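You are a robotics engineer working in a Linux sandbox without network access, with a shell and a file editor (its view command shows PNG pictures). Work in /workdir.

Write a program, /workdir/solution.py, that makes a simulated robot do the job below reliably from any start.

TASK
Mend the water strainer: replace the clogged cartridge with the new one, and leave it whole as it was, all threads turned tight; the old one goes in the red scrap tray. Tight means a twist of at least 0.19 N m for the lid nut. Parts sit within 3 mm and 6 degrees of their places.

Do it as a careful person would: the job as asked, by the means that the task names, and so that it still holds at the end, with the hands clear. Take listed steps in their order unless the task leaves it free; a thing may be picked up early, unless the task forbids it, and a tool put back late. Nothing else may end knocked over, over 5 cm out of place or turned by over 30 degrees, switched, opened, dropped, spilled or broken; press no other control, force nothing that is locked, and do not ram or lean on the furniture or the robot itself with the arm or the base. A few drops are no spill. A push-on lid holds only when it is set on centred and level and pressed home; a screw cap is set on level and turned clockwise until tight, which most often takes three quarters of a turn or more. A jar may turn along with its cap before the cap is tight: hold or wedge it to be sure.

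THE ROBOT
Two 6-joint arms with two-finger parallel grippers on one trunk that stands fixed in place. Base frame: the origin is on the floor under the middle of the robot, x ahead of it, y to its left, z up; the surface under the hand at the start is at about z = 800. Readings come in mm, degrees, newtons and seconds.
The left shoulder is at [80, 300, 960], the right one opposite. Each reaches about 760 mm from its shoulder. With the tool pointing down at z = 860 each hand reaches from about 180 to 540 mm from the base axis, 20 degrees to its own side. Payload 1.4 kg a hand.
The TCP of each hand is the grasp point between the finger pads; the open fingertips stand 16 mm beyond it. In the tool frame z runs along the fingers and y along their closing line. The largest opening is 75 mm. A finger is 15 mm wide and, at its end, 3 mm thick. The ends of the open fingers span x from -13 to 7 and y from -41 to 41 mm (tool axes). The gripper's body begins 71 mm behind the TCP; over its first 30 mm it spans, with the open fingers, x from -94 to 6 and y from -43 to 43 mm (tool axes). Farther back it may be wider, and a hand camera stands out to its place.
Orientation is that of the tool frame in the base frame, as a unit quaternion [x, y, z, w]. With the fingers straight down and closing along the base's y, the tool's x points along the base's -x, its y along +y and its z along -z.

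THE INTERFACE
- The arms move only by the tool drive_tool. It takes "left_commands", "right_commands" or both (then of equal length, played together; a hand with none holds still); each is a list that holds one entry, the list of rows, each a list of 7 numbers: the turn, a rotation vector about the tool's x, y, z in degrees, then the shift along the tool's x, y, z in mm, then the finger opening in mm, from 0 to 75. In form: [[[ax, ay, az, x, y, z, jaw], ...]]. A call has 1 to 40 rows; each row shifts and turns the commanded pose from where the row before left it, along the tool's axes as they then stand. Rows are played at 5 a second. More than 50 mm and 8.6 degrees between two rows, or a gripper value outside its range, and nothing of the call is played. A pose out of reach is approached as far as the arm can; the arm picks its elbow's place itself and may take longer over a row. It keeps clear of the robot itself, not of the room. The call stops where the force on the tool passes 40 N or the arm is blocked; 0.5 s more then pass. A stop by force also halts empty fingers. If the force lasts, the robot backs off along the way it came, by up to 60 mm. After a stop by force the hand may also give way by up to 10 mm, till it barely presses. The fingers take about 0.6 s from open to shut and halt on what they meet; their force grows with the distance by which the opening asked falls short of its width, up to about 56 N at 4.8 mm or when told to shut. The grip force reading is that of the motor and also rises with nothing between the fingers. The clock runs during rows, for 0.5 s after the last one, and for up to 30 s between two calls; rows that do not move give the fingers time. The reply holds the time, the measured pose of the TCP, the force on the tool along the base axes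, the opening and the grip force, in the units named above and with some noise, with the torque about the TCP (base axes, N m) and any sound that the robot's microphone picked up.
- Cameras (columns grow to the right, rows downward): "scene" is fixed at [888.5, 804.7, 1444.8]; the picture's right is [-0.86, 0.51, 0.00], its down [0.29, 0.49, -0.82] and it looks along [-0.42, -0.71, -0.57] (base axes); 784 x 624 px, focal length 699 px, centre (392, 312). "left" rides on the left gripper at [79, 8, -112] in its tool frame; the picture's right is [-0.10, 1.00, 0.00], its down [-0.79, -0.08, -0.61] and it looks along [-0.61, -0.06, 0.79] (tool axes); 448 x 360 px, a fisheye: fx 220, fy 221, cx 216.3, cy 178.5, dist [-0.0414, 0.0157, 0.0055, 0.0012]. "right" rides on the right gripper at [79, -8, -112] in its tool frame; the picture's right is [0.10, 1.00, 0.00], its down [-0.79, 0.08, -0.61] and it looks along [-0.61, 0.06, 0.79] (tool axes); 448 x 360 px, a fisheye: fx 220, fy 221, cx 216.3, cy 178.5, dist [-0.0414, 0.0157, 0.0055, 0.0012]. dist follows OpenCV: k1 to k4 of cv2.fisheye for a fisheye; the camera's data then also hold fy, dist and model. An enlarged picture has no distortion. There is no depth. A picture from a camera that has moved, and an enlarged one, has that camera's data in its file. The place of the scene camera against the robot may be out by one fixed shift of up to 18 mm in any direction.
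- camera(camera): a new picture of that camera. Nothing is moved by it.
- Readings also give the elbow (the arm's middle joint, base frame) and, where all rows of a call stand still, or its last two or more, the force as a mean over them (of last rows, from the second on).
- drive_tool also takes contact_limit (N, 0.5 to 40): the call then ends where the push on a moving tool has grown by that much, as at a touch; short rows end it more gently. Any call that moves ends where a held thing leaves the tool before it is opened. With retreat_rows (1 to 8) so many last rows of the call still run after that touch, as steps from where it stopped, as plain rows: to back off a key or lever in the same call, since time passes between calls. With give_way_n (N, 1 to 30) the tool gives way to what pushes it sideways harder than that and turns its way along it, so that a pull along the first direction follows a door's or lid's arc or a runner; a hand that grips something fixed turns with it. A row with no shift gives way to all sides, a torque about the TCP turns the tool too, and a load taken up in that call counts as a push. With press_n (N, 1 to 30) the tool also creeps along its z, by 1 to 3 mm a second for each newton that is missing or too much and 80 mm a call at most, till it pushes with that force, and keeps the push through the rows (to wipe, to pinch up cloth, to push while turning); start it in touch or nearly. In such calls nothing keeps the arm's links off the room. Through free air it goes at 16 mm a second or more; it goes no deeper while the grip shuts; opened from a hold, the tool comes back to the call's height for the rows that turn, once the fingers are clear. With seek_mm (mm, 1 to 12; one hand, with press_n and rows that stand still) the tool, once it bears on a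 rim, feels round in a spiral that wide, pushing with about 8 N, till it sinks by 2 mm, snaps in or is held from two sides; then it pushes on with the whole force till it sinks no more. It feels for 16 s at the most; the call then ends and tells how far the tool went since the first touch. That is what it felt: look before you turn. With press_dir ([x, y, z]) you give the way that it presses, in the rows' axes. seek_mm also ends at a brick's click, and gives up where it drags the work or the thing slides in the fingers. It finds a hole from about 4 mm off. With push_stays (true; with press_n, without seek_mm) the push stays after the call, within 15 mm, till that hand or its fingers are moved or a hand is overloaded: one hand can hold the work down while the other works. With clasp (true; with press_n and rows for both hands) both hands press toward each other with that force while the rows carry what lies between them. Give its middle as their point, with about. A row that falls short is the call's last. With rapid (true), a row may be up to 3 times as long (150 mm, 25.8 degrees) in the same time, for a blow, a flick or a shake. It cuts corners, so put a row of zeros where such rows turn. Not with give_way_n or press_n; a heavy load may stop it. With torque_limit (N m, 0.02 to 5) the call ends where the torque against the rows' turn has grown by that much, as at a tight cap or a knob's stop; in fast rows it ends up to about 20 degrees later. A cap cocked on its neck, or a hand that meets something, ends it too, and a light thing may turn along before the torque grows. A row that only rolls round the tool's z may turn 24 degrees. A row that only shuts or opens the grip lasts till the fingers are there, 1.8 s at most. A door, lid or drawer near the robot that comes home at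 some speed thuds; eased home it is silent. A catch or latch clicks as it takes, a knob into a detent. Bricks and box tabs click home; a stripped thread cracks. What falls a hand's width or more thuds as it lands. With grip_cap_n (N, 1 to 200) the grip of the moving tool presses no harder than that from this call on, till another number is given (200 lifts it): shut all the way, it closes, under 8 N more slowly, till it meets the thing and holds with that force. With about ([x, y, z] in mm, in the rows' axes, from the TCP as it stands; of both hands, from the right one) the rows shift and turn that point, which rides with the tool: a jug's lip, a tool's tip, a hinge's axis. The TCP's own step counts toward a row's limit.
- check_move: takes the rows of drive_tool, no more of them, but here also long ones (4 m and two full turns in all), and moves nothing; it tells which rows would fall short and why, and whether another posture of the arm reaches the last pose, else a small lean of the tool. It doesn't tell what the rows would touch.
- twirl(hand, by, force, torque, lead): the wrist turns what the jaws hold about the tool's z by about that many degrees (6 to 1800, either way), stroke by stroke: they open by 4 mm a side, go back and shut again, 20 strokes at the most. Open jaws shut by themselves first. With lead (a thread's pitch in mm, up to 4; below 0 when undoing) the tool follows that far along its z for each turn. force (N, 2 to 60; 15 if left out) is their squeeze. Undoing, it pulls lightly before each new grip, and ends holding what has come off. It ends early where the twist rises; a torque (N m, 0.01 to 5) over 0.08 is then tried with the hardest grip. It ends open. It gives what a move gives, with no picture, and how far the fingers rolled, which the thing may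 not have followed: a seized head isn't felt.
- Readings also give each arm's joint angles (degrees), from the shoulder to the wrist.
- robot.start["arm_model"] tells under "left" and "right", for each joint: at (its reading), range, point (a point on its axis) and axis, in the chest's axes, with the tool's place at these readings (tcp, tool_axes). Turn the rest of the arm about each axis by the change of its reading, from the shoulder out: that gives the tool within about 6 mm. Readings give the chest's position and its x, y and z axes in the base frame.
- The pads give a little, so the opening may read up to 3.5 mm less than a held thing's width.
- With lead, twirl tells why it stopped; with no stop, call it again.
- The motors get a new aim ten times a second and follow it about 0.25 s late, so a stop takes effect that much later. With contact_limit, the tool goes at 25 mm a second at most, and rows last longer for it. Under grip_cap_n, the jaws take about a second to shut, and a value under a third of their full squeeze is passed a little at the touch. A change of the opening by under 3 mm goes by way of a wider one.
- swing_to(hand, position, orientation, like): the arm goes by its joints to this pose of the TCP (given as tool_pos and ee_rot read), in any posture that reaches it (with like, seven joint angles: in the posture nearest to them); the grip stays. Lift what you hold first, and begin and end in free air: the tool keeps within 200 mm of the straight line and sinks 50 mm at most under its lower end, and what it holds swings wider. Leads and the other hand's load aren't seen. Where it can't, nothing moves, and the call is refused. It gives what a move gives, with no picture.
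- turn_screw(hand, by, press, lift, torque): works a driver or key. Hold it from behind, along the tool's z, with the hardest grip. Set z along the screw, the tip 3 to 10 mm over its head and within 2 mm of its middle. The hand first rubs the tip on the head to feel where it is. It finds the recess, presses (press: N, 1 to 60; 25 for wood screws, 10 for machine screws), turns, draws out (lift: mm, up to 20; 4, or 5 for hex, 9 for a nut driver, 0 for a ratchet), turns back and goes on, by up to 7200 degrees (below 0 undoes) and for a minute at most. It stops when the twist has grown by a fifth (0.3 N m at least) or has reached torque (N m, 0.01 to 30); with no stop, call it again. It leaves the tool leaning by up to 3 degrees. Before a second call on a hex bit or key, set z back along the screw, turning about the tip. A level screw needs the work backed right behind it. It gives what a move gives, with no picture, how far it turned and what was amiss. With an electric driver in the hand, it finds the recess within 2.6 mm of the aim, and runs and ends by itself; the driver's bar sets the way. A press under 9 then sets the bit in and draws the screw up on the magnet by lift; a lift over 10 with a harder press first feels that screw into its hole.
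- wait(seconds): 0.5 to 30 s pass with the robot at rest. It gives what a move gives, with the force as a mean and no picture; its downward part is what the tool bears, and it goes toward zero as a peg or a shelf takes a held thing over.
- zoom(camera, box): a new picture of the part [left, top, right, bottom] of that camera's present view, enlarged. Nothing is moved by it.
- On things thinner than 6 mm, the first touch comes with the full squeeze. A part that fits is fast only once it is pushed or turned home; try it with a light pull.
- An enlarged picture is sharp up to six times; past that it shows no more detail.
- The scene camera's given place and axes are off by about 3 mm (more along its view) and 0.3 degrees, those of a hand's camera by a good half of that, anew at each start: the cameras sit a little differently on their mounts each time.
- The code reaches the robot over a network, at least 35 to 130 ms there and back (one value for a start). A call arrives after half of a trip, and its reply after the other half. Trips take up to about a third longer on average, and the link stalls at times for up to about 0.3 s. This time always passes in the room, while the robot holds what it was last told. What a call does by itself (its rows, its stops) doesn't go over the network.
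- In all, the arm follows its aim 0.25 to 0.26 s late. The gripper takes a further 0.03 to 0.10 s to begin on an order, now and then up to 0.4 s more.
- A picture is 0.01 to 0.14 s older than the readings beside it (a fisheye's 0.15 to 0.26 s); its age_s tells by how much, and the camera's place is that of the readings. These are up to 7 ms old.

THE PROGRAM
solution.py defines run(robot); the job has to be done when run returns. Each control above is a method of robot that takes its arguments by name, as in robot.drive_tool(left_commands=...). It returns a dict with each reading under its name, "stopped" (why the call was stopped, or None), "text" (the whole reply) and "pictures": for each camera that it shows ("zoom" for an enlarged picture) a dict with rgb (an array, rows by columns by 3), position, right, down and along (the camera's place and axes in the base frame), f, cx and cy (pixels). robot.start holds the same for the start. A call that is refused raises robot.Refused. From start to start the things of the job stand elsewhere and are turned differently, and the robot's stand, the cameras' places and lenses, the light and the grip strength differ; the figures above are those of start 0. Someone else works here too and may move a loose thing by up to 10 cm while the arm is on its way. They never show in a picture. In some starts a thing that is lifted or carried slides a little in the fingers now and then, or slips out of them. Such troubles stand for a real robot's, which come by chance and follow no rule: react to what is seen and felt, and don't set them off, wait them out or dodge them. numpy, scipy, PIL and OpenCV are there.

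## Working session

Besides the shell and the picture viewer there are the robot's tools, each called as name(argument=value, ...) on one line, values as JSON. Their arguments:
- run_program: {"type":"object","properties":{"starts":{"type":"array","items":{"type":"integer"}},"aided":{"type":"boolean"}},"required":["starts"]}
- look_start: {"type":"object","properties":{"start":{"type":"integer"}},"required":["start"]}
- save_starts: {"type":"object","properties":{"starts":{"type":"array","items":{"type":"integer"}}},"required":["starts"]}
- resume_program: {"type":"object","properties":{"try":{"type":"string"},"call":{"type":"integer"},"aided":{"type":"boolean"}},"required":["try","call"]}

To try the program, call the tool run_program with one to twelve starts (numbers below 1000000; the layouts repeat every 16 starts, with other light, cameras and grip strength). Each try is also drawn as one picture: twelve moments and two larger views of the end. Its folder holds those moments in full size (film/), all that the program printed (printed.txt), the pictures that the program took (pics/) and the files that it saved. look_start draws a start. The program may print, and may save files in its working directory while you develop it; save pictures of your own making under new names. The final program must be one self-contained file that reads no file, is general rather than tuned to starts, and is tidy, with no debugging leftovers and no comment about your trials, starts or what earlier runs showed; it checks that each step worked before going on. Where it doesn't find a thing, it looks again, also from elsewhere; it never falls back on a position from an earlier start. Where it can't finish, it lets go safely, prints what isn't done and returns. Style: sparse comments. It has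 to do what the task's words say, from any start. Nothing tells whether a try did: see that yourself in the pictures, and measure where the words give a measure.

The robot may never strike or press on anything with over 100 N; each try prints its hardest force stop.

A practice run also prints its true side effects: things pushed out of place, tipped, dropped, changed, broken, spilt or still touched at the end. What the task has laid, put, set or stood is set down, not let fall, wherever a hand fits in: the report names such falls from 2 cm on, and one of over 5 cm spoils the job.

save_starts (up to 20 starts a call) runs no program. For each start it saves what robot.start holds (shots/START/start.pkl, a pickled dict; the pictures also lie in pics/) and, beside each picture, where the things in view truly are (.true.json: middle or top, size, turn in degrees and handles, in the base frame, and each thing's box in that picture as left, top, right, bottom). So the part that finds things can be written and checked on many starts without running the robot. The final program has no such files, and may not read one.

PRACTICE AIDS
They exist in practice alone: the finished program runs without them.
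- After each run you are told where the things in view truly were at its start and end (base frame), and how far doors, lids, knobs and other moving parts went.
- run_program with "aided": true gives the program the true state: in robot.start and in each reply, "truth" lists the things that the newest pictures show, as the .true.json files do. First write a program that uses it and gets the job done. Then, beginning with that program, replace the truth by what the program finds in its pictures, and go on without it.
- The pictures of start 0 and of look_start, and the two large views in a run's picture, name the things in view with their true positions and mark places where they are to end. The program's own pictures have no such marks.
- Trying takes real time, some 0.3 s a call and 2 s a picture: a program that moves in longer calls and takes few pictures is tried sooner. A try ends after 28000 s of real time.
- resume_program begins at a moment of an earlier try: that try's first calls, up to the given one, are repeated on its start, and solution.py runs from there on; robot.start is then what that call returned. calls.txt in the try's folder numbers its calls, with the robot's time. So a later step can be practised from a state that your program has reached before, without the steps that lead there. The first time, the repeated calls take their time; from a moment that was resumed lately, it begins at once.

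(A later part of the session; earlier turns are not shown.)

run_program(starts=[512,513,514,515,516,517,519,520,521,524,525,526], aided=false)

```text
start 512: the program ran to its end; ended at 694 s after 427 calls; force stops 0; side effects: none; picture: runs/034_start512/film.png
truly, at the start (base frame, mm): strainer body middle [378.0, -104.0, 830.0], turned -77.0 degrees; new cartridge middle [478.0, -89.0, 825.0], turned 152.0 degrees; strainer lid middle [378.0, -104.0, 854.0], turned -77.0 degrees; lid nut middle [365.0, -50.0, 858.0], turned -77.0 degrees; lid nut middle [391.0, -159.0, 858.0], turned -77.0 degrees; red scrap tray top [418.0, 113.0, 804.0], turned -89.0 degrees; strainer leaflet middle [383.0, 401.0, 933.0], turned -92.0 degrees; scrap tray middle [418.0, 113.0, 815.0], turned -89.0 degrees; spares board middle [395.0, -372.0, 810.0], turned -101.0 degrees; green sample pin middle [570.0, 229.0, 831.0], turned -90.0 degrees; silver sample puck middle [570.0, 250.0, 812.0], turned -90.0 degrees; yellow sample pin middle [548.0, 157.0, 831.0], turned -90.0 degrees; white sample pin middle [540.0, 133.0, 831.0], turned -90.0 degrees; yellow sample pin middle [590.0, 243.0, 831.0], turned -90.0 degrees; tool head middle [555.0, -304.0, 825.0], turned 147.0 degrees; green sample pin middle [572.0, 157.0, 831.0], turned -90.0 degrees
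truly, at the end (base frame, mm): strainer body middle [378.0, -104.0, 830.0], turned -77.0 degrees; new cartridge middle [378.0, -105.0, 833.0], turned 177.0 degrees; strainer lid middle [378.0, -105.0, 854.0], turned -77.0 degrees; lid nut middle [365.0, -50.0, 858.0], turned -116.0 degrees; lid nut middle [391.0, -159.0, 858.0], turned -145.0 degrees; clogged cartridge middle [419.0, 103.0, 829.0], turned -40.0 degrees; red scrap tray top [418.0, 113.0, 804.0], turned -89.0 degrees; strainer leaflet middle [383.0, 401.0, 933.0], turned -92.0 degrees; spares board middle [395.0, -372.0, 810.0], turned -101.0 degrees; scrap tray middle [418.0, 113.0, 815.0], turned -89.0 degrees; tool head middle [555.0, -304.0, 825.0], turned 147.0 degrees; left shutter lamp middle [552.0, -523.0, 885.0], turned -90.0 degrees; x-ray lamp middle [513.0, -600.0, 885.0], turned -90.0 degrees; green sample pin middle [570.0, 229.0, 831.0], turned -90.0 degrees; yellow sample pin middle [548.0, 157.0, 831.0], turned -90.0 degrees; white sample pin middle [540.0, 133.0, 831.0], turned -90.0 degrees
truly, parts that move: table top drawer slides from 0 (shut) to 340 (open) mm: 0 at the start, 0 to 0 on the way, 0 at the end; right shutter button slides from 0 (shut) to 3 (open) mm: -0 at the start, -0 to -0 on the way, -0 at the end; left shutter button slides from 0 (shut) to 3 (open) mm: -0 at the start, -0 to -0 on the way, -0 at the end; scan button slides from 0 (shut) to 3 (open) mm: -0 at the start, -0 to -0 on the way, -0 at the end; voltage dial turns from 0 (shut) to 270 (open) degrees: 270 at the start, 270 to 270 on the way, 270 at the end; cold stream switch turns from 0 (shut) to 90 (open) degrees: 90 at the start, 90 to 90 on the way, 90 at the end; x-ray off button slides from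 0 (shut) to 3 (open) mm: -0 at the start, -0 to -0 on the way, -0 at the end
A nut is down on the lid, tight at 0.38 N m.
A nut is down on the lid, tight at 0.37 N m.
The strainer is mended.

start 513: the program ran to its end; ended at 722 s after 454 calls; force stops 0; side effects: none; picture: runs/034_start513/film.png
truly, at the start (base frame, mm): strainer body middle [436.0, -58.0, 830.0], turned -61.0 degrees; new cartridge middle [543.0, -94.0, 825.0], turned 14.0 degrees; strainer lid middle [436.0, -58.0, 854.0], turned -61.0 degrees; lid nut middle [409.0, -9.0, 858.0], turned -61.0 degrees; lid nut middle [463.0, -108.0, 858.0], turned -61.0 degrees; red scrap tray top [511.0, 146.0, 804.0], turned -94.0 degrees; strainer leaflet middle [465.0, 450.0, 933.0], turned -85.0 degrees; scrap tray middle [511.0, 146.0, 815.0], turned -94.0 degrees; spares board middle [463.0, -309.0, 810.0], turned -94.0 degrees; silver sample puck middle [670.0, 300.0, 812.0], turned -90.0 degrees; red sample puck middle [660.0, 190.0, 812.0], turned -90.0 degrees; table top drawer middle [486.0, 425.0, 646.0], slid to 0.0 (shut 0.0, open 340.0)
truly, at the end (base frame, mm): strainer body middle [436.0, -59.0, 830.0], turned -61.0 degrees; new cartridge middle [436.0, -58.0, 833.0], turned 23.0 degrees; strainer lid middle [435.0, -59.0, 854.0], turned -61.0 degrees; lid nut middle [409.0, -9.0, 858.0], turned -102.0 degrees; lid nut middle [462.0, -108.0, 858.0], turned -97.0 degrees; clogged cartridge middle [509.0, 135.0, 829.0], turned -26.0 degrees; red scrap tray top [511.0, 146.0, 804.0], turned -94.0 degrees; spares board middle [463.0, -309.0, 810.0], turned -94.0 degrees; strainer leaflet middle [465.0, 450.0, 933.0], turned -85.0 degrees; scrap tray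 middle [511.0, 146.0, 815.0], turned -94.0 degrees; x-ray lamp middle [613.0, -550.0, 885.0], turned -90.0 degrees; left shutter lamp middle [652.0, -473.0, 885.0], turned -90.0 degrees
truly, parts that move: table top drawer slides from 0 (shut) to 340 (open) mm: 0 at the start, 0 to 0 on the way, 0 at the end; right shutter button slides from 0 (shut) to 3 (open) mm: -0 at the start, -0 to -0 on the way, -0 at the end; left shutter button slides from 0 (shut) to 3 (open) mm: -0 at the start, -0 to -0 on the way, -0 at the end; scan button slides from 0 (shut) to 3 (open) mm: -0 at the start, -0 to -0 on the way, -0 at the end; x-ray off button slides from 0 (shut) to 3 (open) mm: -0 at the start, -0 to -0 on the way, -0 at the end; cold stream switch turns from 0 (shut) to 90 (open) degrees: 90 at the start, 90 to 90 on the way, 90 at the end; voltage dial turns from 0 (shut) to 270 (open) degrees: 270 at the start, 270 to 270 on the way, 270 at the end; x-ray start button slides from 0 (shut) to 3 (open) mm: -0 at the start, -0 to -0 on the way, -0 at the end
A nut is down on the lid, tight at 0.37 N m.
A nut is down on the lid, tight at 0.34 N m.
The strainer is mended.

start 514: the program ran to its end; ended at 795 s after 480 calls; force stops 0; side effects: none; picture: runs/034_start514/film.png
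truly, at the start (base frame, mm): strainer body middle [441.0, -23.0, 830.0], turned -125.0 degrees; new cartridge middle [297.0, 33.0, 825.0], turned 166.0 degrees; strainer lid middle [441.0, -23.0, 854.0], turned -125.0 degrees; lid nut middle [474.0, 23.0, 858.0], turned -125.0 degrees; lid nut middle [409.0, -68.0, 858.0], turned -125.0 degrees; red scrap tray top [405.0, 155.0, 804.0], turned -90.0 degrees; scrap tray middle [405.0, 155.0, 815.0], turned -90.0 degrees; spares board middle [366.0, -258.0, 810.0], turned -73.0 degrees; white sample pin middle [540.0, 184.0, 831.0], turned -90.0 degrees; yellow sample pin middle [548.0, 207.0, 831.0], turned -90.0 degrees; red sample pin middle [560.0, 169.0, 831.0], turned -90.0 degrees; strainer leaflet middle [365.0, 448.0, 933.0], turned -92.0 degrees; red sample puck middle [560.0, 190.0, 812.0], turned -90.0 degrees; tool head middle [555.0, -254.0, 825.0], turned 147.0 degrees; green sample pin middle [572.0, 207.0, 831.0], turned -90.0 degrees; blue sample pin middle [580.0, 184.0, 831.0], turned -90.0 degrees
truly, at the end (base frame, mm): strainer body middle [441.0, -23.0, 830.0], turned -125.0 degrees; new cartridge middle [441.0, -23.0, 833.0], turned 148.0 degrees; strainer lid middle [441.0, -22.0, 854.0], turned -125.0 degrees; lid nut middle [474.0, 23.0, 858.0], turned -162.0 degrees; lid nut middle [409.0, -68.0, 858.0], turned -150.0 degrees; clogged cartridge middle [402.0, 148.0, 829.0], turned -97.0 degrees; red scrap tray top [405.0, 155.0, 804.0], turned -90.0 degrees; strainer leaflet middle [365.0, 448.0, 933.0], turned -92.0 degrees; spares board middle [366.0, -258.0, 810.0], turned -73.0 degrees; scrap tray middle [405.0, 155.0, 815.0], turned -90.0 degrees; left shutter lamp middle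 [552.0, -473.0, 885.0], turned -90.0 degrees; x-ray lamp middle [514.0, -550.0, 885.0], turned -90.0 degrees; white sample pin middle [540.0, 184.0, 831.0], turned -90.0 degrees; yellow sample pin middle [548.0, 207.0, 831.0], turned -90.0 degrees; tool head middle [555.0, -254.0, 825.0], turned 147.0 degrees; green sample pin middle [570.0, 279.0, 831.0], turned -90.0 degrees
truly, parts that move: right shutter button slides from 0 (shut) to 3 (open) mm: -0 at the start, -0 to -0 on the way, -0 at the end; left shutter button slides from 0 (shut) to 3 (open) mm: -0 at the start, -0 to -0 on the way, -0 at the end; scan button slides from 0 (shut) to 3 (open) mm: -0 at the start, -0 to -0 on the way, -0 at the end; x-ray off button slides from 0 (shut) to 3 (open) mm: -0 at the start, -0 to -0 on the way, -0 at the end
A nut is down on the lid, tight at 0.36 N m.
A nut is down on the lid, tight at 0.43 N m.
The strainer is mended.

start 515: the program ran to its end; ended at 918 s after 582 calls; force stops 0; side effects: none; picture: runs/034_start515/film.png
truly, at the start (base frame, mm): strainer body middle [450.0, -50.0, 830.0], turned -91.0 degrees; new cartridge middle [526.0, -233.0, 825.0], turned -114.0 degrees; strainer lid middle [450.0, -50.0, 854.0], turned -91.0 degrees; lid nut middle [451.0, 6.0, 858.0], turned -91.0 degrees; lid nut middle [448.0, -106.0, 858.0], turned -91.0 degrees; red scrap tray top [435.0, 131.0, 804.0], turned -89.0 degrees; strainer leaflet middle [401.0, 443.0, 933.0], turned -89.0 degrees; spares board middle [395.0, -315.0, 810.0], turned -90.0 degrees; scrap tray middle [435.0, 131.0, 815.0], turned -89.0 degrees; yellow sample pin middle [598.0, 207.0, 831.0], turned -90.0 degrees; white sample pin middle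 [590.0, 183.0, 831.0], turned -90.0 degrees; green sample pin middle [620.0, 279.0, 831.0], turned -90.0 degrees; silver sample puck middle [620.0, 300.0, 812.0], turned -90.0 degrees; tool head middle [605.0, -254.0, 825.0], turned 147.0 degrees; green sample pin middle [622.0, 207.0, 831.0], turned -90.0 degrees; red sample pin middle [610.0, 169.0, 831.0], turned -90.0 degrees
truly, at the end (base frame, mm): strainer body middle [450.0, -50.0, 830.0], turned -91.0 degrees; new cartridge middle [449.0, -51.0, 833.0], turned -91.0 degrees; strainer lid middle [449.0, -51.0, 854.0], turned -91.0 degrees; lid nut middle [451.0, 6.0, 858.0], turned -152.0 degrees; lid nut middle [448.0, -106.0, 858.0], turned -131.0 degrees; clogged cartridge middle [435.0, 122.0, 829.0], turned -62.0 degrees; red scrap tray top [435.0, 131.0, 804.0], turned -89.0 degrees; spares board middle [395.0, -315.0, 810.0], turned -90.0 degrees; strainer leaflet middle [401.0, 443.0, 933.0], turned -89.0 degrees; scrap tray middle [435.0, 131.0, 815.0], turned -89.0 degrees; left shutter lamp middle [602.0, -473.0, 885.0], turned -90.0 degrees; x-ray lamp middle [563.0, -550.0, 885.0], turned -90.0 degrees; tool head middle [605.0, -254.0, 825.0], turned 147.0 degrees; white sample pin middle [590.0, 183.0, 831.0], turned -90.0 degrees; yellow sample pin middle [598.0, 207.0, 831.0], turned -90.0 degrees; green sample pin middle [620.0, 279.0, 831.0], turned -90.0 degrees
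truly, parts that move: table top drawer slides from 0 (shut) to 340 (open) mm: 0 at the start, 0 to 0 on the way, 0 at the end; left shutter button slides from 0 (shut) to 3 (open) mm: -0 at the start, -0 to -0 on the way, -0 at the end; scan button slides from 0 (shut) to 3 (open) mm: -0 at the start, -0 to -0 on the way, -0 at the end; right shutter button slides from 0 (shut) to 3 (open) mm: -0 at the start, -0 to -0 on the way, -0 at the end; left mirror knob turns from -150 (shut) to 150 (open) degrees: 0 at the start, 0 to 0 on the way, 0 at the end; cold stream switch turns from 0 (shut) to 90 (open) degrees: 90 at the start, 90 to 90 on the way, 90 at the end
A nut is down on the lid, tight at 0.36 N m.
A nut is down on the lid, tight at 0.34 N m.
The strainer is mended.

start 516: the program ran to its end; ended at 738 s after 464 calls; force stops 0; side effects: none; picture: runs/034_start516/film.png
truly, at the start (base frame, mm): strainer body middle [462.0, -107.0, 830.0], turned -99.0 degrees; new cartridge middle [312.0, -47.0, 825.0], turned -160.0 degrees; strainer lid middle [462.0, -107.0, 854.0], turned -99.0 degrees; lid nut middle [470.0, -51.0, 858.0], turned -99.0 degrees; lid nut middle [453.0, -162.0, 858.0], turned -99.0 degrees; red scrap tray top [371.0, 102.0, 804.0], turned -97.0 degrees; strainer leaflet middle [361.0, 402.0, 933.0], turned -96.0 degrees; spares board middle [392.0, -352.0, 810.0], turned -89.0 degrees; scrap tray middle [371.0, 102.0, 815.0], turned -97.0 degrees; green sample pin middle [570.0, 229.0, 831.0], turned -90.0 degrees; silver sample puck middle [570.0, 250.0, 812.0], turned -90.0 degrees; yellow sample pin middle [548.0, 157.0, 831.0], turned -90.0 degrees; white sample pin middle [540.0, 134.0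, 831.0], turned -90.0 degrees; yellow sample pin middle [590.0, 244.0, 831.0], turned -90.0 degrees; tool head middle [555.0, -304.0, 825.0], turned 147.0 degrees; green sample pin middle [572.0, 157.0, 831.0], turned -90.0 degrees
truly, at the end (base frame, mm): strainer body middle [461.0, -107.0, 830.0], turned -99.0 degrees; new cartridge middle [461.0, -107.0, 833.0], turned 152.0 degrees; strainer lid middle [461.0, -107.0, 854.0], turned -99.0 degrees; lid nut middle [470.0, -51.0, 858.0], turned -140.0 degrees; lid nut middle [453.0, -162.0, 858.0], turned -139.0 degrees; clogged cartridge middle [368.0, 89.0, 829.0], turned -98.0 degrees; red scrap tray top [371.0, 102.0, 804.0], turned -97.0 degrees; strainer leaflet middle [361.0, 402.0, 933.0], turned -96.0 degrees; spares board middle [392.0, -352.0, 810.0], turned -89.0 degrees; scrap tray middle [371.0, 102.0, 815.0], turned -97.0 degrees; tool head middle [555.0, -304.0, 825.0], turned 147.0 degrees; left shutter lamp middle [552.0, -523.0, 885.0], turned -90.0 degrees; x-ray lamp middle [514.0, -600.0, 885.0], turned -90.0 degrees; green sample pin middle [570.0, 229.0, 831.0], turned -90.0 degrees; yellow sample pin middle [548.0, 157.0, 831.0], turned -90.0 degrees; silver sample puck middle [570.0, 250.0, 812.0], turned -90.0 degrees
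truly, parts that move: table top drawer slides from 0 (shut) to 340 (open) mm: 0 at the start, 0 to 0 on the way, 0 at the end; right shutter button slides from 0 (shut) to 3 (open) mm: -0 at the start, -0 to -0 on the way, -0 at the end; left shutter button slides from 0 (shut) to 3 (open) mm: -0 at the start, -0 to -0 on the way, -0 at the end; scan button slides from 0 (shut) to 3 (open) mm: -0 at the start, -0 to -0 on the way, -0 at the end; voltage dial turns from 0 (shut) to 270 (open) degrees: 270 at the start, 270 to 270 on the way, 270 at the end
A nut is down on the lid, tight at 0.36 N m.
A nut is down on the lid, tight at 0.37 N m.
The strainer is mended.

start 517: the program ran to its end; ended at 669 s after 405 calls; force stops 0; side effects: none; picture: runs/034_start517/film.png
truly, at the start (base frame, mm): strainer body middle [443.0, 91.0, 830.0], turned -103.0 degrees; new cartridge middle [317.0, 32.0, 825.0], turned 155.0 degrees; strainer lid middle [443.0, 91.0, 854.0], turned -103.0 degrees; lid nut middle [455.0, 145.0, 858.0], turned -103.0 degrees; lid nut middle [430.0, 36.0, 858.0], turned -103.0 degrees; red scrap tray top [406.0, 288.0, 804.0], turned -100.0 degrees; spares board middle [398.0, -171.0, 810.0], turned -85.0 degrees; x-ray lamp middle [514.0, -400.0, 885.0], turned -90.0 degrees; left shutter lamp middle [552.0, -323.0, 885.0], turned -90.0 degrees; right shutter lamp middle [499.0, -476.0, 885.0], turned -90.0 degrees; scrap tray middle [406.0, 288.0, 815.0], turned -100.0 degrees; left mirror knob middle [640.0, -337.0, 1039.0], turned to 0.0 degrees (shut -150.0, open 150.0); tool head middle [555.0, -104.0, 825.0], turned 147.0 degrees; white sample pin middle [540.0, 334.0, 831.0], turned -90.0 degrees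; red sample pin middle [560.0, 319.0, 831.0], turned -90.0 degrees; yellow sample pin middle [548.0, 357.0, 831.0], turned -90.0 degrees
truly, at the end (base frame, mm): strainer body middle [442.0, 91.0, 830.0], turned -103.0 degrees; new cartridge middle [442.0, 90.0, 833.0], turned 173.0 degrees; strainer lid middle [442.0, 91.0, 854.0], turned -103.0 degrees; lid nut middle [455.0, 145.0, 858.0], turned -112.0 degrees; lid nut middle [430.0, 36.0, 858.0], turned -145.0 degrees; clogged cartridge middle [401.0, 278.0, 829.0], turned -76.0 degrees; red scrap tray top [406.0, 288.0, 804.0], turned -100.0 degrees; scrap tray middle [406.0, 288.0, 815.0], turned -100.0 degrees; x-ray lamp middle [514.0, -400.0, 885.0], turned -90.0 degrees; spares board middle [398.0, -171.0, 810.0], turned -85.0 degrees; right shutter lamp middle [499.0, -476.0, 885.0], turned -90.0 degrees; left shutter lamp middle [552.0, -323.0, 885.0], turned -90.0 degrees; white sample pin middle [540.0, 334.0, 831.0], turned -90.0 degrees; strainer leaflet middle [371.0, 614.0, 933.0], turned -90.0 degrees; yellow sample pin middle [548.0, 357.0, 831.0], turned -90.0 degrees; red sample pin middle [560.0, 319.0, 831.0], turned -90.0 degrees
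truly, parts that move: left mirror knob turns from -150 (shut) to 150 (open) degrees: 0 at the start, 0 to 0 on the way, 0 at the end; scan button slides from 0 (shut) to 3 (open) mm: -0 at the start, -0 to -0 on the way, -0 at the end; right shutter button slides from 0 (shut) to 3 (open) mm: -0 at the start, -0 to -0 on the way, -0 at the end; left shutter button slides from 0 (shut) to 3 (open) mm: -0 at the start, -0 to -0 on the way, -0 at the end
A nut is down on the lid, tight at 0.41 N m.
A nut is down on the lid, tight at 0.39 N m.
The strainer is mended.

start 519: the program ran to its end; ended at 715 s after 440 calls; force stops 0; side effects: none; picture: runs/034_start519/film.png
truly, at the start (base frame, mm): strainer body middle [432.0, 11.0, 830.0], turned -70.0 degrees; new cartridge middle [456.0, -204.0, 831.0], turned -73.0 degrees; strainer lid middle [432.0, 11.0, 854.0], turned -70.0 degrees; lid nut middle [413.0, 64.0, 858.0], turned -70.0 degrees; lid nut middle [451.0, -41.0, 858.0], turned -70.0 degrees; red scrap tray top [409.0, 205.0, 804.0], turned -92.0 degrees; scrap tray middle [409.0, 205.0, 815.0], turned -92.0 degrees; spares board middle [430.0, -274.0, 810.0], turned -73.0 degrees; tool head middle [605.0, -204.0, 825.0], turned 147.0 degrees; white sample pin middle [590.0, 233.0, 831.0], turned -90.0 degrees; red sample pin middle [610.0, 219.0, 831.0], turned -90.0 degrees; yellow sample pin middle [598.0, 257.0, 831.0], turned -90.0 degrees
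truly, at the end (base frame, mm): strainer body middle [432.0, 11.0, 830.0], turned -70.0 degrees; new cartridge middle [432.0, 11.0, 833.0], turned -46.0 degrees; strainer lid middle [432.0, 11.0, 854.0], turned -70.0 degrees; lid nut middle [413.0, 64.0, 858.0], turned -113.0 degrees; lid nut middle [451.0, -41.0, 858.0], turned 177.0 degrees; clogged cartridge middle [408.0, 194.0, 829.0], turned -39.0 degrees; red scrap tray top [409.0, 205.0, 804.0], turned -92.0 degrees; spares board middle [430.0, -274.0, 810.0], turned -73.0 degrees; scrap tray middle [409.0, 205.0, 815.0], turned -92.0 degrees; strainer leaflet middle [419.0, 500.0, 933.0], turned -91.0 degrees; x-ray lamp middle [563.0, -500.0, 885.0], turned -90.0 degrees; left shutter lamp middle [602.0, -423.0, 885.0], turned -90.0 degrees; right shutter lamp middle [549.0, -576.0, 885.0], turned -90.0 degrees; tool head middle [605.0, -204.0, 825.0], turned 147.0 degrees; white sample pin middle [590.0, 233.0, 831.0], turned -90.0 degrees; yellow sample pin middle [598.0, 257.0, 831.0], turned -90.0 degrees
truly, parts that move: right shutter button slides from 0 (shut) to 3 (open) mm: -0 at the start, -0 to -0 on the way, -0 at the end; scan button slides from 0 (shut) to 3 (open) mm: -0 at the start, -0 to -0 on the way, -0 at the end; left shutter button slides from 0 (shut) to 3 (open) mm: -0 at the start, -0 to -0 on the way, -0 at the end; voltage dial turns from 0 (shut) to 270 (open) degrees: 270 at the start, 270 to 270 on the way, 270 at the end; left mirror knob turns from -150 (shut) to 150 (open) degrees: 0 at the start, 0 to 0 on the way, 0 at the end
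A nut is down on the lid, tight at 0.39 N m.
A nut is down on the lid, tight at 0.44 N m.
The strainer is mended.

start 520: the program ran to its end; ended at 366 s after 247 calls; force stops 0; side effects: none; picture: runs/034_start520/film.png
truly, at the start (base frame, mm): strainer body middle [435.0, 1.0, 830.0], turned -74.0 degrees; new cartridge middle [296.0, 61.0, 825.0], turned 32.0 degrees; strainer lid middle [435.0, 1.0, 854.0], turned -74.0 degrees; lid nut middle [419.0, 54.0, 858.0], turned -74.0 degrees; lid nut middle [450.0, -53.0, 858.0], turned -74.0 degrees; red scrap tray top [344.0, 181.0, 804.0], turned -89.0 degrees; spares board middle [355.0, -254.0, 810.0], turned -81.0 degrees; left shutter lamp middle [552.0, -423.0, 885.0], turned -90.0 degrees; tool head middle [555.0, -204.0, 825.0], turned 147.0 degrees; x-ray lamp middle [514.0, -500.0, 885.0], turned -90.0 degrees; scrap tray middle [344.0, 181.0, 815.0], turned -89.0 degrees; right shutter lamp middle [499.0, -576.0, 885.0], turned -90.0 degrees; left mirror knob middle [640.0, -437.0, 1039.0], turned to 0.0 degrees (shut -150.0, open 150.0); scan button middle [688.0, -100.0, 863.0], slid to -0.0 (shut 0.0, open 3.0); white sample pin middle [540.0, 234.0, 831.0], turned -90.0 degrees; red sample pin middle [560.0, 219.0, 831.0], turned -90.0 degrees
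truly, at the end (base frame, mm): strainer body middle [300.0, 7.0, 830.0], turned -80.0 degrees; new cartridge middle [305.0, 109.0, 825.0], turned 25.0 degrees; strainer lid middle [300.0, 7.0, 854.0], turned -80.0 degrees; lid nut middle [446.0, 157.0, 808.0], turned -77.0 degrees; lid nut middle [309.0, -48.0, 858.0], turned -81.0 degrees; red scrap tray top [344.0, 185.0, 804.0], turned -90.0 degrees; spares board middle [355.0, -254.0, 810.0], turned -81.0 degrees; scrap tray middle [344.0, 185.0, 815.0], turned -90.0 degrees; strainer leaflet middle [376.0, 496.0, 933.0], turned -88.0 degrees; x-ray lamp middle [514.0, -500.0, 885.0], turned -90.0 degrees; left shutter lamp middle [552.0, -423.0, 885.0], turned -90.0 degrees; right shutter lamp middle [499.0, -576.0, 885.0], turned -90.0 degrees; white sample pin middle [540.0, 234.0, 831.0], turned -90.0 degrees; yellow sample pin middle [548.0, 257.0, 831.0], turned -90.0 degrees; red sample pin middle [560.0, 219.0, 831.0], turned -90.0 degrees; green sample pin middle [570.0, 329.0, 831.0], turned -90.0 degrees
truly, parts that move: left mirror knob turns from -150 (shut) to 150 (open) degrees: 0 at the start, 0 to 0 on the way, 0 at the end; scan button slides from 0 (shut) to 3 (open) mm: -0 at the start, -0 to -0 on the way, -0 at the end; right shutter button slides from 0 (shut) to 3 (open) mm: -0 at the start, -0 to -0 on the way, -0 at the end; left shutter button slides from 0 (shut) to 3 (open) mm: -0 at the start, -0 to -0 on the way, -0 at the end; voltage dial turns from 0 (shut) to 270 (open) degrees: 270 at the start, 270 to 270 on the way, 270 at the end; x-ray off button slides from 0 (shut) to 3 (open) mm: -0 at the start, -0 to -0 on the way, -0 at the end
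Stopped: the fingers missed the old cartridge. Not done: scrap the old cartridge, fit the new cartridge, put the lid back, screw on the second nut, screw on the first nut.

start 521: the program ran to its end; ended at 721 s after 438 calls; force stops 0; side effects: none; picture: runs/034_start521/film.png
truly, at the start (base frame, mm): strainer body middle [361.0, 25.0, 830.0], turned -29.0 degrees; new cartridge middle [480.0, -139.0, 825.0], turned 15.0 degrees; strainer lid middle [361.0, 25.0, 854.0], turned -29.0 degrees; lid nut middle [312.0, 53.0, 858.0], turned -29.0 degrees; lid nut middle [410.0, -2.0, 858.0], turned -29.0 degrees; red scrap tray top [411.0, 198.0, 804.0], turned -88.0 degrees; spares board middle [328.0, -168.0, 810.0], turned -90.0 degrees; left shutter lamp middle [552.0, -423.0, 885.0], turned -90.0 degrees; tool head middle [555.0, -204.0, 825.0], turned 147.0 degrees; x-ray lamp middle [514.0, -500.0, 885.0], turned -90.0 degrees; scrap tray middle [411.0, 198.0, 815.0], turned -88.0 degrees; right shutter lamp middle [499.0, -576.0, 885.0], turned -90.0 degrees; left mirror knob middle [640.0, -437.0, 1039.0], turned to 0.0 degrees (shut -150.0, open 150.0); scan button middle [688.0, -100.0, 863.0], slid to -0.0 (shut 0.0, open 3.0); white sample pin middle [540.0, 234.0, 831.0], turned -90.0 degrees; red sample pin middle [560.0, 219.0, 831.0], turned -90.0 degrees
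truly, at the end (base frame, mm): strainer body middle [361.0, 25.0, 830.0], turned -29.0 degrees; new cartridge middle [361.0, 25.0, 833.0], turned 41.0 degrees; strainer lid middle [360.0, 25.0, 854.0], turned -29.0 degrees; lid nut middle [312.0, 53.0, 858.0], turned -128.0 degrees; lid nut middle [409.0, -2.0, 858.0], turned -95.0 degrees; clogged cartridge middle [411.0, 184.0, 829.0], turned 6.0 degrees; red scrap tray top [411.0, 198.0, 804.0], turned -88.0 degrees; spares board middle [328.0, -168.0, 810.0], turned -90.0 degrees; strainer leaflet middle [358.0, 495.0, 933.0], turned -88.0 degrees; scrap tray middle [411.0, 198.0, 815.0], turned -88.0 degrees; x-ray lamp middle [514.0, -500.0, 885.0], turned -90.0 degrees; left shutter lamp middle [552.0, -423.0, 885.0], turned -90.0 degrees; right shutter lamp middle [499.0, -576.0, 885.0], turned -90.0 degrees; tool head middle [555.0, -204.0, 825.0], turned 147.0 degrees; green sample pin middle [570.0, 329.0, 831.0], turned -90.0 degrees; red sample puck middle [560.0, 240.0, 812.0], turned -90.0 degrees
truly, parts that move: left mirror knob turns from -150 (shut) to 150 (open) degrees: 0 at the start, 0 to 0 on the way, 0 at the end; scan button slides from 0 (shut) to 3 (open) mm: -0 at the start, -0 to -0 on the way, -0 at the end; table top drawer slides from 0 (shut) to 340 (open) mm: 0 at the start, 0 to 0 on the way, 0 at the end; right shutter button slides from 0 (shut) to 3 (open) mm: -0 at the start, -0 to -0 on the way, -0 at the end; left shutter button slides from 0 (shut) to 3 (open) mm: -0 at the start, -0 to -0 on the way, -0 at the end; x-ray off button slides from 0 (shut) to 3 (open) mm: -0 at the start, -0 to -0 on the way, -0 at the end; x-ray start button slides from 0 (shut) to 3 (open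) mm: -0 at the start, -0 to -0 on the way, -0 at the end; voltage dial turns from 0 (shut) to 270 (open) degrees: 270 at the start, 270 to 270 on the way, 270 at the end
A nut is down on the lid, tight at 0.39 N m.
A nut is down on the lid, tight at 0.34 N m.
The strainer is mended.

start 524: the program ran to its end; ended at 804 s after 521 calls; force stops 0; side effects: none; picture: runs/034_start524/film.png
truly, at the start (base frame, mm): strainer body middle [470.0, 17.0, 830.0], turned -124.0 degrees; new cartridge middle [477.0, -264.0, 825.0], turned -174.0 degrees; strainer lid middle [470.0, 17.0, 854.0], turned -124.0 degrees; lid nut middle [501.0, 63.0, 858.0], turned -124.0 degrees; lid nut middle [438.0, -29.0, 858.0], turned -124.0 degrees; red scrap tray top [399.0, 200.0, 804.0], turned -95.0 degrees; spares board middle [334.0, -199.0, 810.0], turned -92.0 degrees; scrap tray middle [399.0, 200.0, 815.0], turned -95.0 degrees; left shutter lamp middle [552.0, -423.0, 885.0], turned -90.0 degrees; x-ray lamp middle [514.0, -500.0, 885.0], turned -90.0 degrees; tool head middle [555.0, -204.0, 825.0], turned 147.0 degrees; right shutter lamp middle [499.0, -576.0, 885.0], turned -90.0 degrees; left mirror knob middle [640.0, -437.0, 1039.0], turned to 0.0 degrees (shut -150.0, open 150.0); white sample pin middle [540.0, 234.0, 831.0], turned -90.0 degrees; red sample pin middle [560.0, 219.0, 831.0], turned -90.0 degrees; yellow sample pin middle [548.0, 257.0, 831.0], turned -90.0 degrees
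truly, at the end (base frame, mm): strainer body middle [470.0, 17.0, 830.0], turned -124.0 degrees; new cartridge middle [469.0, 17.0, 833.0], turned -141.0 degrees; strainer lid middle [470.0, 17.0, 854.0], turned -124.0 degrees; lid nut middle [501.0, 63.0, 858.0], turned -135.0 degrees; lid nut middle [439.0, -29.0, 858.0], turned 180.0 degrees; clogged cartridge middle [400.0, 189.0, 829.0], turned -97.0 degrees; red scrap tray top [399.0, 200.0, 804.0], turned -95.0 degrees; spares board middle [334.0, -199.0, 810.0], turned -92.0 degrees; strainer leaflet middle [351.0, 498.0, 933.0], turned -94.0 degrees; scrap tray middle [399.0, 200.0, 815.0], turned -95.0 degrees; x-ray lamp middle [514.0, -500.0, 885.0], turned -90.0 degrees; left shutter lamp middle [552.0, -423.0, 885.0], turned -90.0 degrees; right shutter lamp middle [499.0, -576.0, 885.0], turned -90.0 degrees; white sample pin middle [540.0, 234.0, 831.0], turned -90.0 degrees; yellow sample pin middle [548.0, 257.0, 831.0], turned -90.0 degrees; tool head middle [555.0, -204.0, 825.0], turned 147.0 degrees
truly, parts that move: left mirror knob turns from -150 (shut) to 150 (open) degrees: 0 at the start, 0 to 0 on the way, 0 at the end; right shutter button slides from 0 (shut) to 3 (open) mm: -0 at the start, -0 to -0 on the way, -0 at the end; left shutter button slides from 0 (shut) to 3 (open) mm: -0 at the start, -0 to -0 on the way, -0 at the end; scan button slides from 0 (shut) to 3 (open) mm: -0 at the start, -0 to -0 on the way, -0 at the end; x-ray off button slides from 0 (shut) to 3 (open) mm: -0 at the start, -0 to -0 on the way, -0 at the end
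A nut is down on the lid, tight at 0.38 N m.
A nut is down on the lid, tight at 0.38 N m.
The strainer is mended.

start 525: the program ran to its end; ended at 751 s after 448 calls; force stops 0; side effects: none; picture: runs/034_start525/film.png
truly, at the start (base frame, mm): strainer body middle [472.0, 77.0, 830.0], turned -120.0 degrees; new cartridge middle [392.0, -111.0, 831.0], turned -97.0 degrees; strainer lid middle [472.0, 77.0, 854.0], turned -120.0 degrees; lid nut middle [500.0, 126.0, 858.0], turned -120.0 degrees; lid nut middle [444.0, 29.0, 858.0], turned -120.0 degrees; red scrap tray top [369.0, 265.0, 804.0], turned -104.0 degrees; spares board middle [340.0, -165.0, 810.0], turned -97.0 degrees; left shutter lamp middle [552.0, -373.0, 885.0], turned -90.0 degrees; x-ray lamp middle [514.0, -450.0, 885.0], turned -90.0 degrees; right shutter lamp middle [499.0, -526.0, 885.0], turned -90.0 degrees; tool head middle [555.0, -154.0, 825.0], turned 147.0 degrees; scrap tray middle [369.0, 265.0, 815.0], turned -104.0 degrees; left mirror knob middle [640.0, -387.0, 1039.0], turned to 0.0 degrees (shut -150.0, open 150.0); white sample pin middle [540.0, 284.0, 831.0], turned -90.0 degrees; red sample pin middle [560.0, 269.0, 831.0], turned -90.0 degrees; yellow sample pin middle [548.0, 307.0, 831.0], turned -90.0 degrees
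truly, at the end (base frame, mm): strainer body middle [472.0, 77.0, 830.0], turned -120.0 degrees; new cartridge middle [471.0, 77.0, 833.0], turned -74.0 degrees; strainer lid middle [471.0, 78.0, 854.0], turned -120.0 degrees; lid nut middle [500.0, 126.0, 858.0], turned -125.0 degrees; lid nut middle [444.0, 29.0, 858.0], turned -154.0 degrees; clogged cartridge middle [371.0, 253.0, 829.0], turned -93.0 degrees; red scrap tray top [369.0, 265.0, 804.0], turned -104.0 degrees; scrap tray middle [369.0, 265.0, 815.0], turned -104.0 degrees; spares board middle [340.0, -165.0, 810.0], turned -97.0 degrees; x-ray lamp middle [514.0, -450.0, 885.0], turned -90.0 degrees; left shutter lamp middle [552.0, -373.0, 885.0], turned -90.0 degrees; strainer leaflet middle [344.0, 570.0, 933.0], turned -91.0 degrees; right shutter lamp middle [499.0, -526.0, 885.0], turned -90.0 degrees; white sample pin middle [540.0, 284.0, 831.0], turned -90.0 degrees; yellow sample pin middle [548.0, 307.0, 831.0], turned -90.0 degrees; red sample pin middle [560.0, 269.0, 831.0], turned -90.0 degrees
truly, parts that move: left mirror knob turns from -150 (shut) to 150 (open) degrees: 0 at the start, 0 to 0 on the way, 0 at the end; right shutter button slides from 0 (shut) to 3 (open) mm: -0 at the start, -0 to -0 on the way, -0 at the end; scan button slides from 0 (shut) to 3 (open) mm: -0 at the start, -0 to -0 on the way, -0 at the end; left shutter button slides from 0 (shut) to 3 (open) mm: -0 at the start, -0 to -0 on the way, -0 at the end; x-ray off button slides from 0 (shut) to 3 (open) mm: -0 at the start, -0 to -0 on the way, -0 at the end
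A nut is down on the lid, tight at 0.34 N m.
A nut is down on the lid, tight at 0.36 N m.
The strainer is mended.

start 526: the program ran to its end; ended at 713 s after 433 calls; force stops 0; side effects: none; picture: runs/034_start526/film.png
truly, at the start (base frame, mm): strainer body middle [375.0, 6.0, 830.0], turned -107.0 degrees; new cartridge middle [464.0, 20.0, 825.0], turned 3.0 degrees; strainer lid middle [375.0, 6.0, 854.0], turned -107.0 degrees; lid nut middle [392.0, 60.0, 858.0], turned -107.0 degrees; lid nut middle [359.0, -47.0, 858.0], turned -107.0 degrees; red scrap tray top [341.0, 218.0, 804.0], turned -91.0 degrees; spares board middle [383.0, -274.0, 810.0], turned -103.0 degrees; left shutter lamp middle [552.0, -423.0, 885.0], turned -90.0 degrees; tool head middle [555.0, -204.0, 825.0], turned 147.0 degrees; x-ray lamp middle [514.0, -500.0, 885.0], turned -90.0 degrees; scrap tray middle [341.0, 218.0, 815.0], turned -91.0 degrees; right shutter lamp middle [499.0, -576.0, 885.0], turned -90.0 degrees; left mirror knob middle [640.0, -437.0, 1039.0], turned to 0.0 degrees (shut -150.0, open 150.0); white sample pin middle [540.0, 234.0, 831.0], turned -90.0 degrees; yellow sample pin middle [548.0, 257.0, 831.0], turned -90.0 degrees; red sample pin middle [560.0, 219.0, 831.0], turned -90.0 degrees
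truly, at the end (base frame, mm): strainer body middle [375.0, 6.0, 830.0], turned -107.0 degrees; new cartridge middle [375.0, 7.0, 833.0], turned -5.0 degrees; strainer lid middle [375.0, 6.0, 854.0], turned -107.0 degrees; lid nut middle [392.0, 60.0, 858.0], turned -91.0 degrees; lid nut middle [359.0, -47.0, 858.0], turned -150.0 degrees; clogged cartridge middle [338.0, 208.0, 829.0], turned -71.0 degrees; red scrap tray top [341.0, 218.0, 804.0], turned -91.0 degrees; spares board middle [383.0, -274.0, 810.0], turned -103.0 degrees; scrap tray middle [341.0, 218.0, 815.0], turned -91.0 degrees; strainer leaflet middle [371.0, 513.0, 933.0], turned -91.0 degrees; left shutter lamp middle [552.0, -423.0, 885.0], turned -90.0 degrees; x-ray lamp middle [514.0, -500.0, 885.0], turned -90.0 degrees; right shutter lamp middle [499.0, -576.0, 885.0], turned -90.0 degrees; white sample pin middle [540.0, 234.0, 831.0], turned -90.0 degrees; yellow sample pin middle [548.0, 257.0, 831.0], turned -90.0 degrees; tool head middle [555.0, -204.0, 825.0], turned 147.0 degrees
truly, parts that move: left mirror knob turns from -150 (shut) to 150 (open) degrees: 0 at the start, 0 to 0 on the way, 0 at the end; right shutter button slides from 0 (shut) to 3 (open) mm: -0 at the start, -0 to -0 on the way, -0 at the end; scan button slides from 0 (shut) to 3 (open) mm: -0 at the start, -0 to -0 on the way, -0 at the end; left shutter button slides from 0 (shut) to 3 (open) mm: -0 at the start, -0 to -0 on the way, -0 at the end; voltage dial turns from 0 (shut) to 270 (open) degrees: 270 at the start, 270 to 270 on the way, 270 at the end
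A nut is down on the lid, tight at 0.38 N m.
A nut is down on the lid, tight at 0.41 N m.
The strainer is mended.
```

```bash
cd /workdir && cp solution.py final_v34.py && cp -r src src_v34 && cat runs/034_start520/printed.txt | cut -c1-300; awk '{printf "%s:%s:%s ", $1,$2,substr($4,1,1)}' runs/034_start520/calls.txt | fold -w 200; echo; ls runs/034_start520/pics/*.png | wc -l
```

```text
Stopped: the fingers missed the old cartridge. Not done: scrap the old cartridge, fit the new cartridge, put the lid back, screw on the second nut, screw on the first nut.
1:2.2:d 2:4.3:d 3:7.2:d 4:7.2:c 5:7.4:z 6:11.3:d 7:11.4:z 8:11.7:c 9:14.6:d 10:14.7:z 11:15.0:c 12:15.2:z 13:15.5:z 14:18.1:d 15:18.2:z 16:18.5:c 17:21.8:d 18:21.9:z 19:22.3:c 20:25.0:d 21:25.1:z 22:2
7.9:d 23:28.0:z 24:30.9:d 25:31.1:z 26:33.9:d 27:34.0:z 28:35.5:d 29:35.6:c 30:39.5:d 31:39.6:c 32:39.7:z 33:40.7:z 34:42.6:c 35:42.8:z 36:44.8:z 37:46.8:z 38:48.9:z 39:50.9:z 40:52.9:z 41:54.9:z 42:5
9.0:d 43:61.0:d 44:62.6:d 45:62.7:c 46:62.9:z 47:66.5:d 48:66.6:z 49:69.5:d 50:69.5:z 51:72.4:d 52:72.5:z 53:75.4:d 54:75.5:z 55:77.5:d 56:77.6:z 57:78.8:d 58:84.4:d 59:85.8:d 60:89.6:d 61:89.7:z 62:9
0.8:d 63:96.9:d 64:97.7:d 65:101.6:d 66:101.7:z 67:102.8:d 68:108.7:d 69:109.5:d 70:113.3:d 71:113.4:z 72:114.6:d 73:120.5:d 74:121.8:d 75:125.6:d 76:125.7:z 77:126.9:d 78:132.9:d 79:134.2:d 80:138.1:
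d 81:138.2:z 82:139.3:d 83:145.2:d 84:146.5:d 85:150.3:d 86:150.4:z 87:151.6:d 88:157.7:d 89:159.0:d 90:162.8:d 91:162.9:z 92:164.1:d 93:169.9:d 94:171.2:d 95:175.2:d 96:175.3:c 97:175.8:z 98:179.3:d 
99:180.3:d 100:181.3:d 101:184.0:d 102:185.0:d 103:185.1:z 104:187.8:d 105:187.9:z 106:190.1:d 107:190.2:z 108:191.9:d 109:194.5:d 110:194.6:z 111:194.8:z 112:196.9:d 113:199.1:d 114:199.2:c 115:200.8
:d 116:202.8:d 117:202.9:c 118:204.5:d 119:206.3:d 120:206.4:c 121:207.9:d 122:209.5:d 123:209.6:c 124:209.8:z 125:212.9:d 126:217.3:d 127:221.8:d 128:226.2:d 129:228.0:d 130:228.1:c 131:228.2:z 132:2
30.6:d 133:232.4:d 134:232.5:c 135:234.3:d 136:235.9:d 137:236.0:c 138:236.2:z 139:239.2:d 140:243.1:d 141:247.1:d 142:251.3:d 143:253.4:d 144:253.5:c 145:253.7:z 146:256.1:d 147:257.9:d 148:258.9:d 1
49:259.7:s 150:259.8:c 151:260.0:z 152:260.9:z 153:261.1:c 154:262.0:z 155:262.2:z 156:262.5:z 157:264.7:z 158:265.0:z 159:268.0:d 160:268.1:z 161:268.4:z 162:271.0:d 163:271.1:z 164:271.4:z 165:273.2
:d 166:273.3:z 167:273.5:z 168:275.3:d 169:276.3:d 170:277.9:d 171:278.0:c 172:280.5:d 173:280.6:c 174:280.7:z 175:283.9:d 176:284.0:z 177:286.4:d 178:286.5:z 179:286.7:z 180:288.5:d 181:290.1:d 182:2
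91.7:d 183:291.8:c 184:294.2:d 185:294.4:c 186:294.5:z 187:297.7:d 188:297.8:z 189:300.2:d 190:300.3:z 191:300.5:z 192:302.2:d 193:303.7:d 194:305.4:d 195:305.5:c 196:307.9:d 197:308.0:c 198:308.1:z 1
99:311.3:d 200:311.4:z 201:313.9:d 202:314.1:z 203:314.3:z 204:316.2:d 205:316.3:z 206:316.5:z 207:318.3:d 208:319.3:d 209:320.9:d 210:321.1:c 211:323.6:d 212:323.7:c 213:323.8:z 214:327.1:d 215:327.1
:z 216:329.6:d 217:329.6:z 218:329.9:z 219:331.7:d 220:333.2:d 221:334.9:d 222:335.0:c 223:337.4:d 224:337.6:c 225:337.7:z 226:340.9:d 227:341.0:z 228:341.3:z 229:343.8:d 230:343.9:z 231:344.2:z 232:3
45.9:d 233:347.4:d 234:349.2:d 235:349.3:c 236:351.7:d 237:351.8:c 238:352.0:z 239:355.2:d 240:355.3:z 241:357.7:d 242:357.8:z 243:358.1:z 244:359.9:d 245:361.4:d 246:363.0:d 247:366.4:d 
118
```

View /workdir/runs/034_start520/film.png

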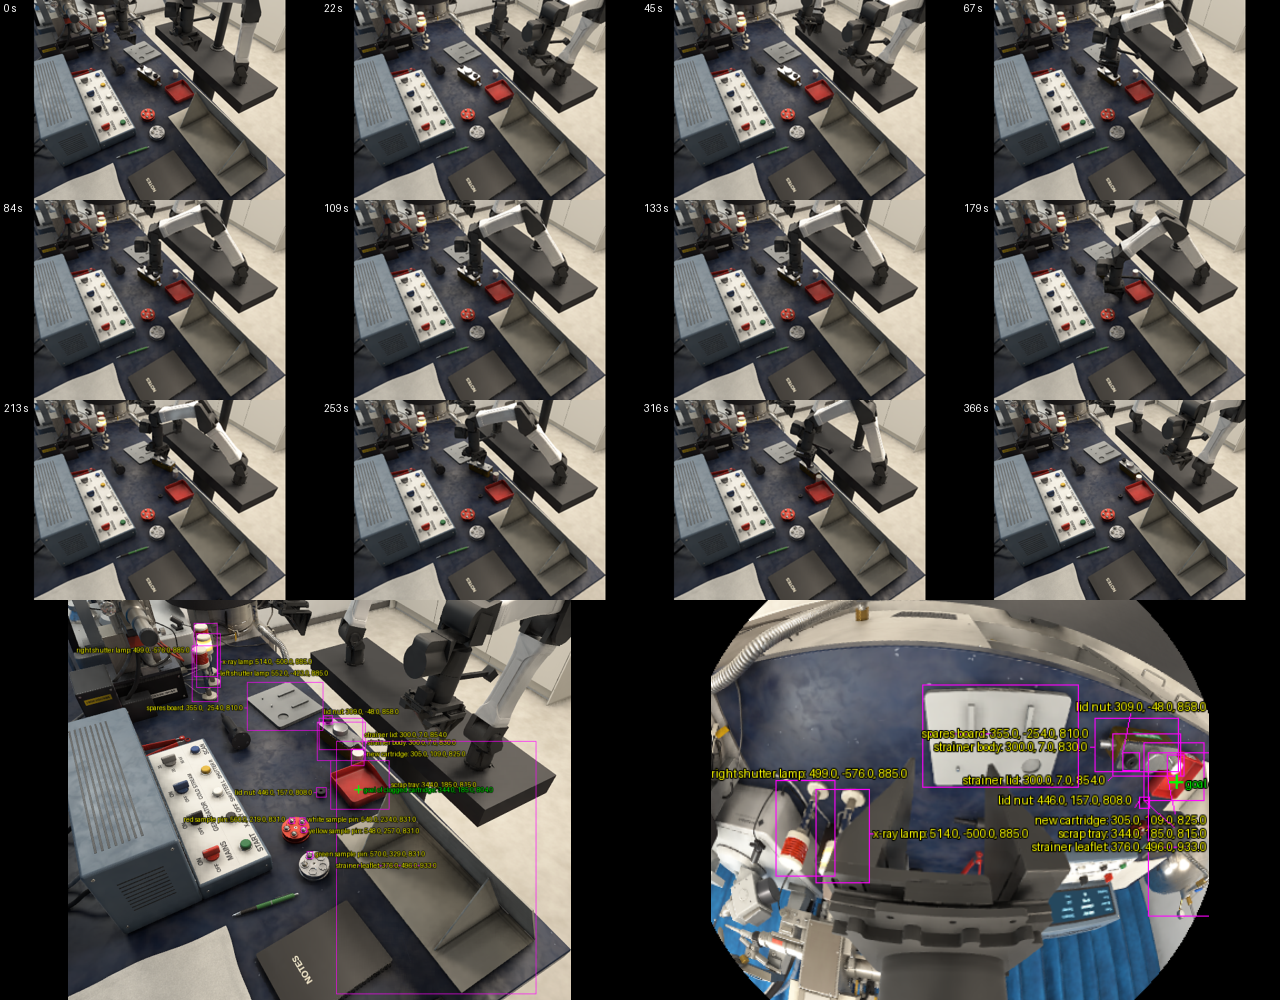

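```bash
cd /workdir && cat > strip.py <<'E'
import glob,cv2,numpy as np,os,sys
d,a,b,size,cols=sys.argv[1],int(sys.argv[2]),int(sys.argv[3]),int(sys.argv[4]),int(sys.argv[5])
f=[x for x in sorted(glob.glob(f'/workdir/runs/{d}/pics/*.png')) if a<=int(os.path.basename(x)[:3])<=b]
ims=[]
for x in f:
    i=cv2.resize(cv2.imread(x),(size,size*9//10),interpolation=cv2.INTER_AREA)
    cv2.putText(i,os.path.basename(x)[:-4],(3,14),0,.45,(0,255,255),1);ims.append(i)
while len(ims)%cols: ims.append(ims[0]*0)
cv2.imwrite('v/a.png',np.vstack([np.hstack(ims[k:k+cols]) for k in range(0,len(ims),cols)]));print(len(f))
E
python3 strip.py 034_start520 91 152 250 5
```

```text
16
```

View /workdir/v/a.png

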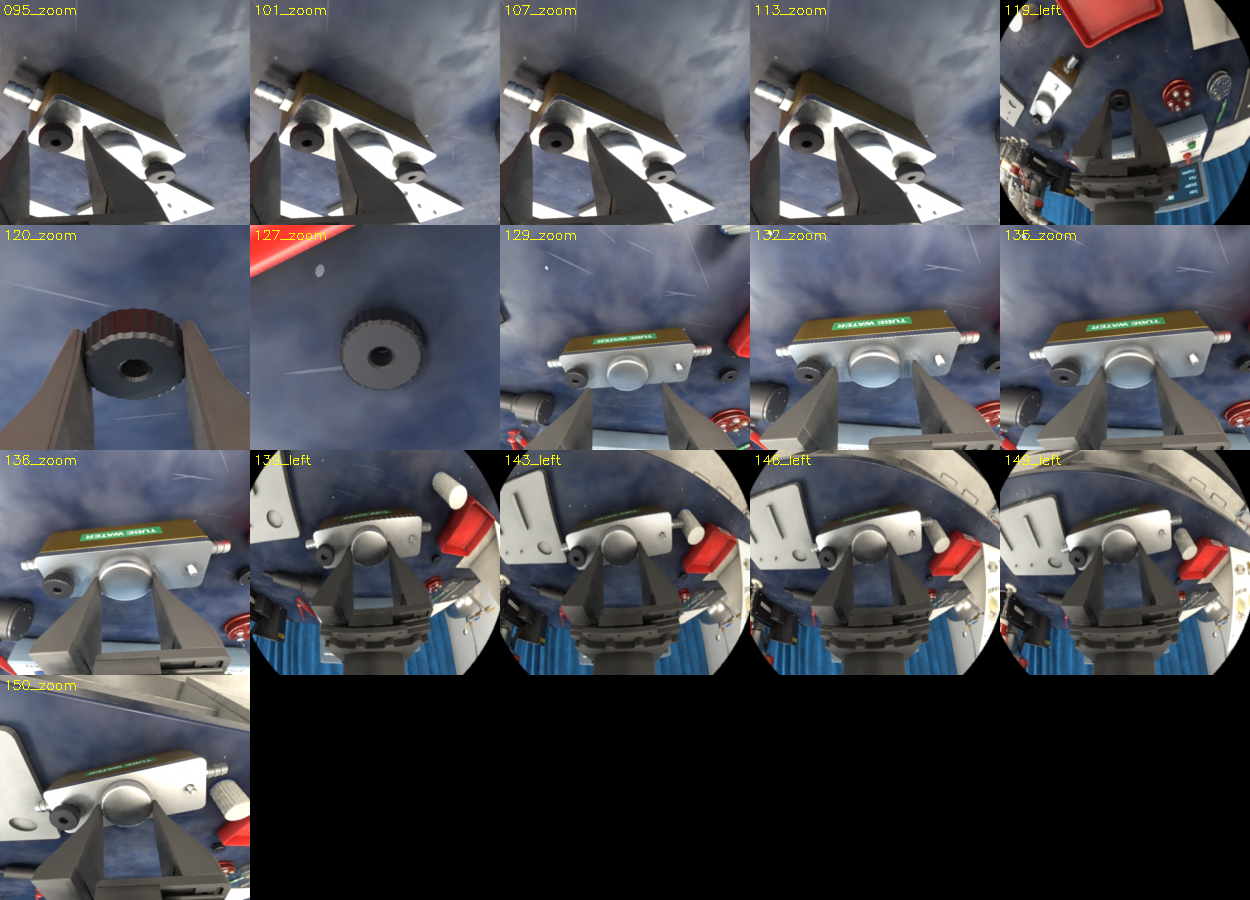

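```bash
cd /workdir && ls runs/034_start520/pics/*.png | xargs -n1 basename | tr '\n' ' ' | cut -c1-900; python3 strip.py 034_start520 18 70 250 5
```

```text
000_left.png 000_right.png 000_scene.png 005_right.png 006_zoom.png 008_zoom.png 009_right.png 012_zoom.png 013_right.png 014_zoom.png 015_zoom.png 017_zoom.png 018_right.png 021_zoom.png 022_right.png 024_zoom.png 027_zoom.png 029_zoom.png 032_zoom.png 034_right.png 037_right.png 038_zoom.png 039_zoom.png 040_right.png 041_zoom.png 042_zoom.png 044_zoom.png 045_zoom.png 046_zoom.png 048_zoom.png 049_zoom.png 054_left.png 055_zoom.png 058_zoom.png 060_zoom.png 063_zoom.png 065_zoom.png 068_zoom.png 075_zoom.png 081_zoom.png 088_zoom.png 095_zoom.png 101_zoom.png 107_zoom.png 113_zoom.png 119_left.png 120_zoom.png 127_zoom.png 129_zoom.png 132_zoom.png 135_zoom.png 136_zoom.png 139_left.png 143_left.png 146_left.png 149_left.png 150_zoom.png 158_left.png 159_zoom.png 162_left.png 165_left.png 166_zoom.png 174_left.png 175_zoom.png 180_left.png 181_zoom.png 182_zoom.png 183_left.png 184_zo
26
```

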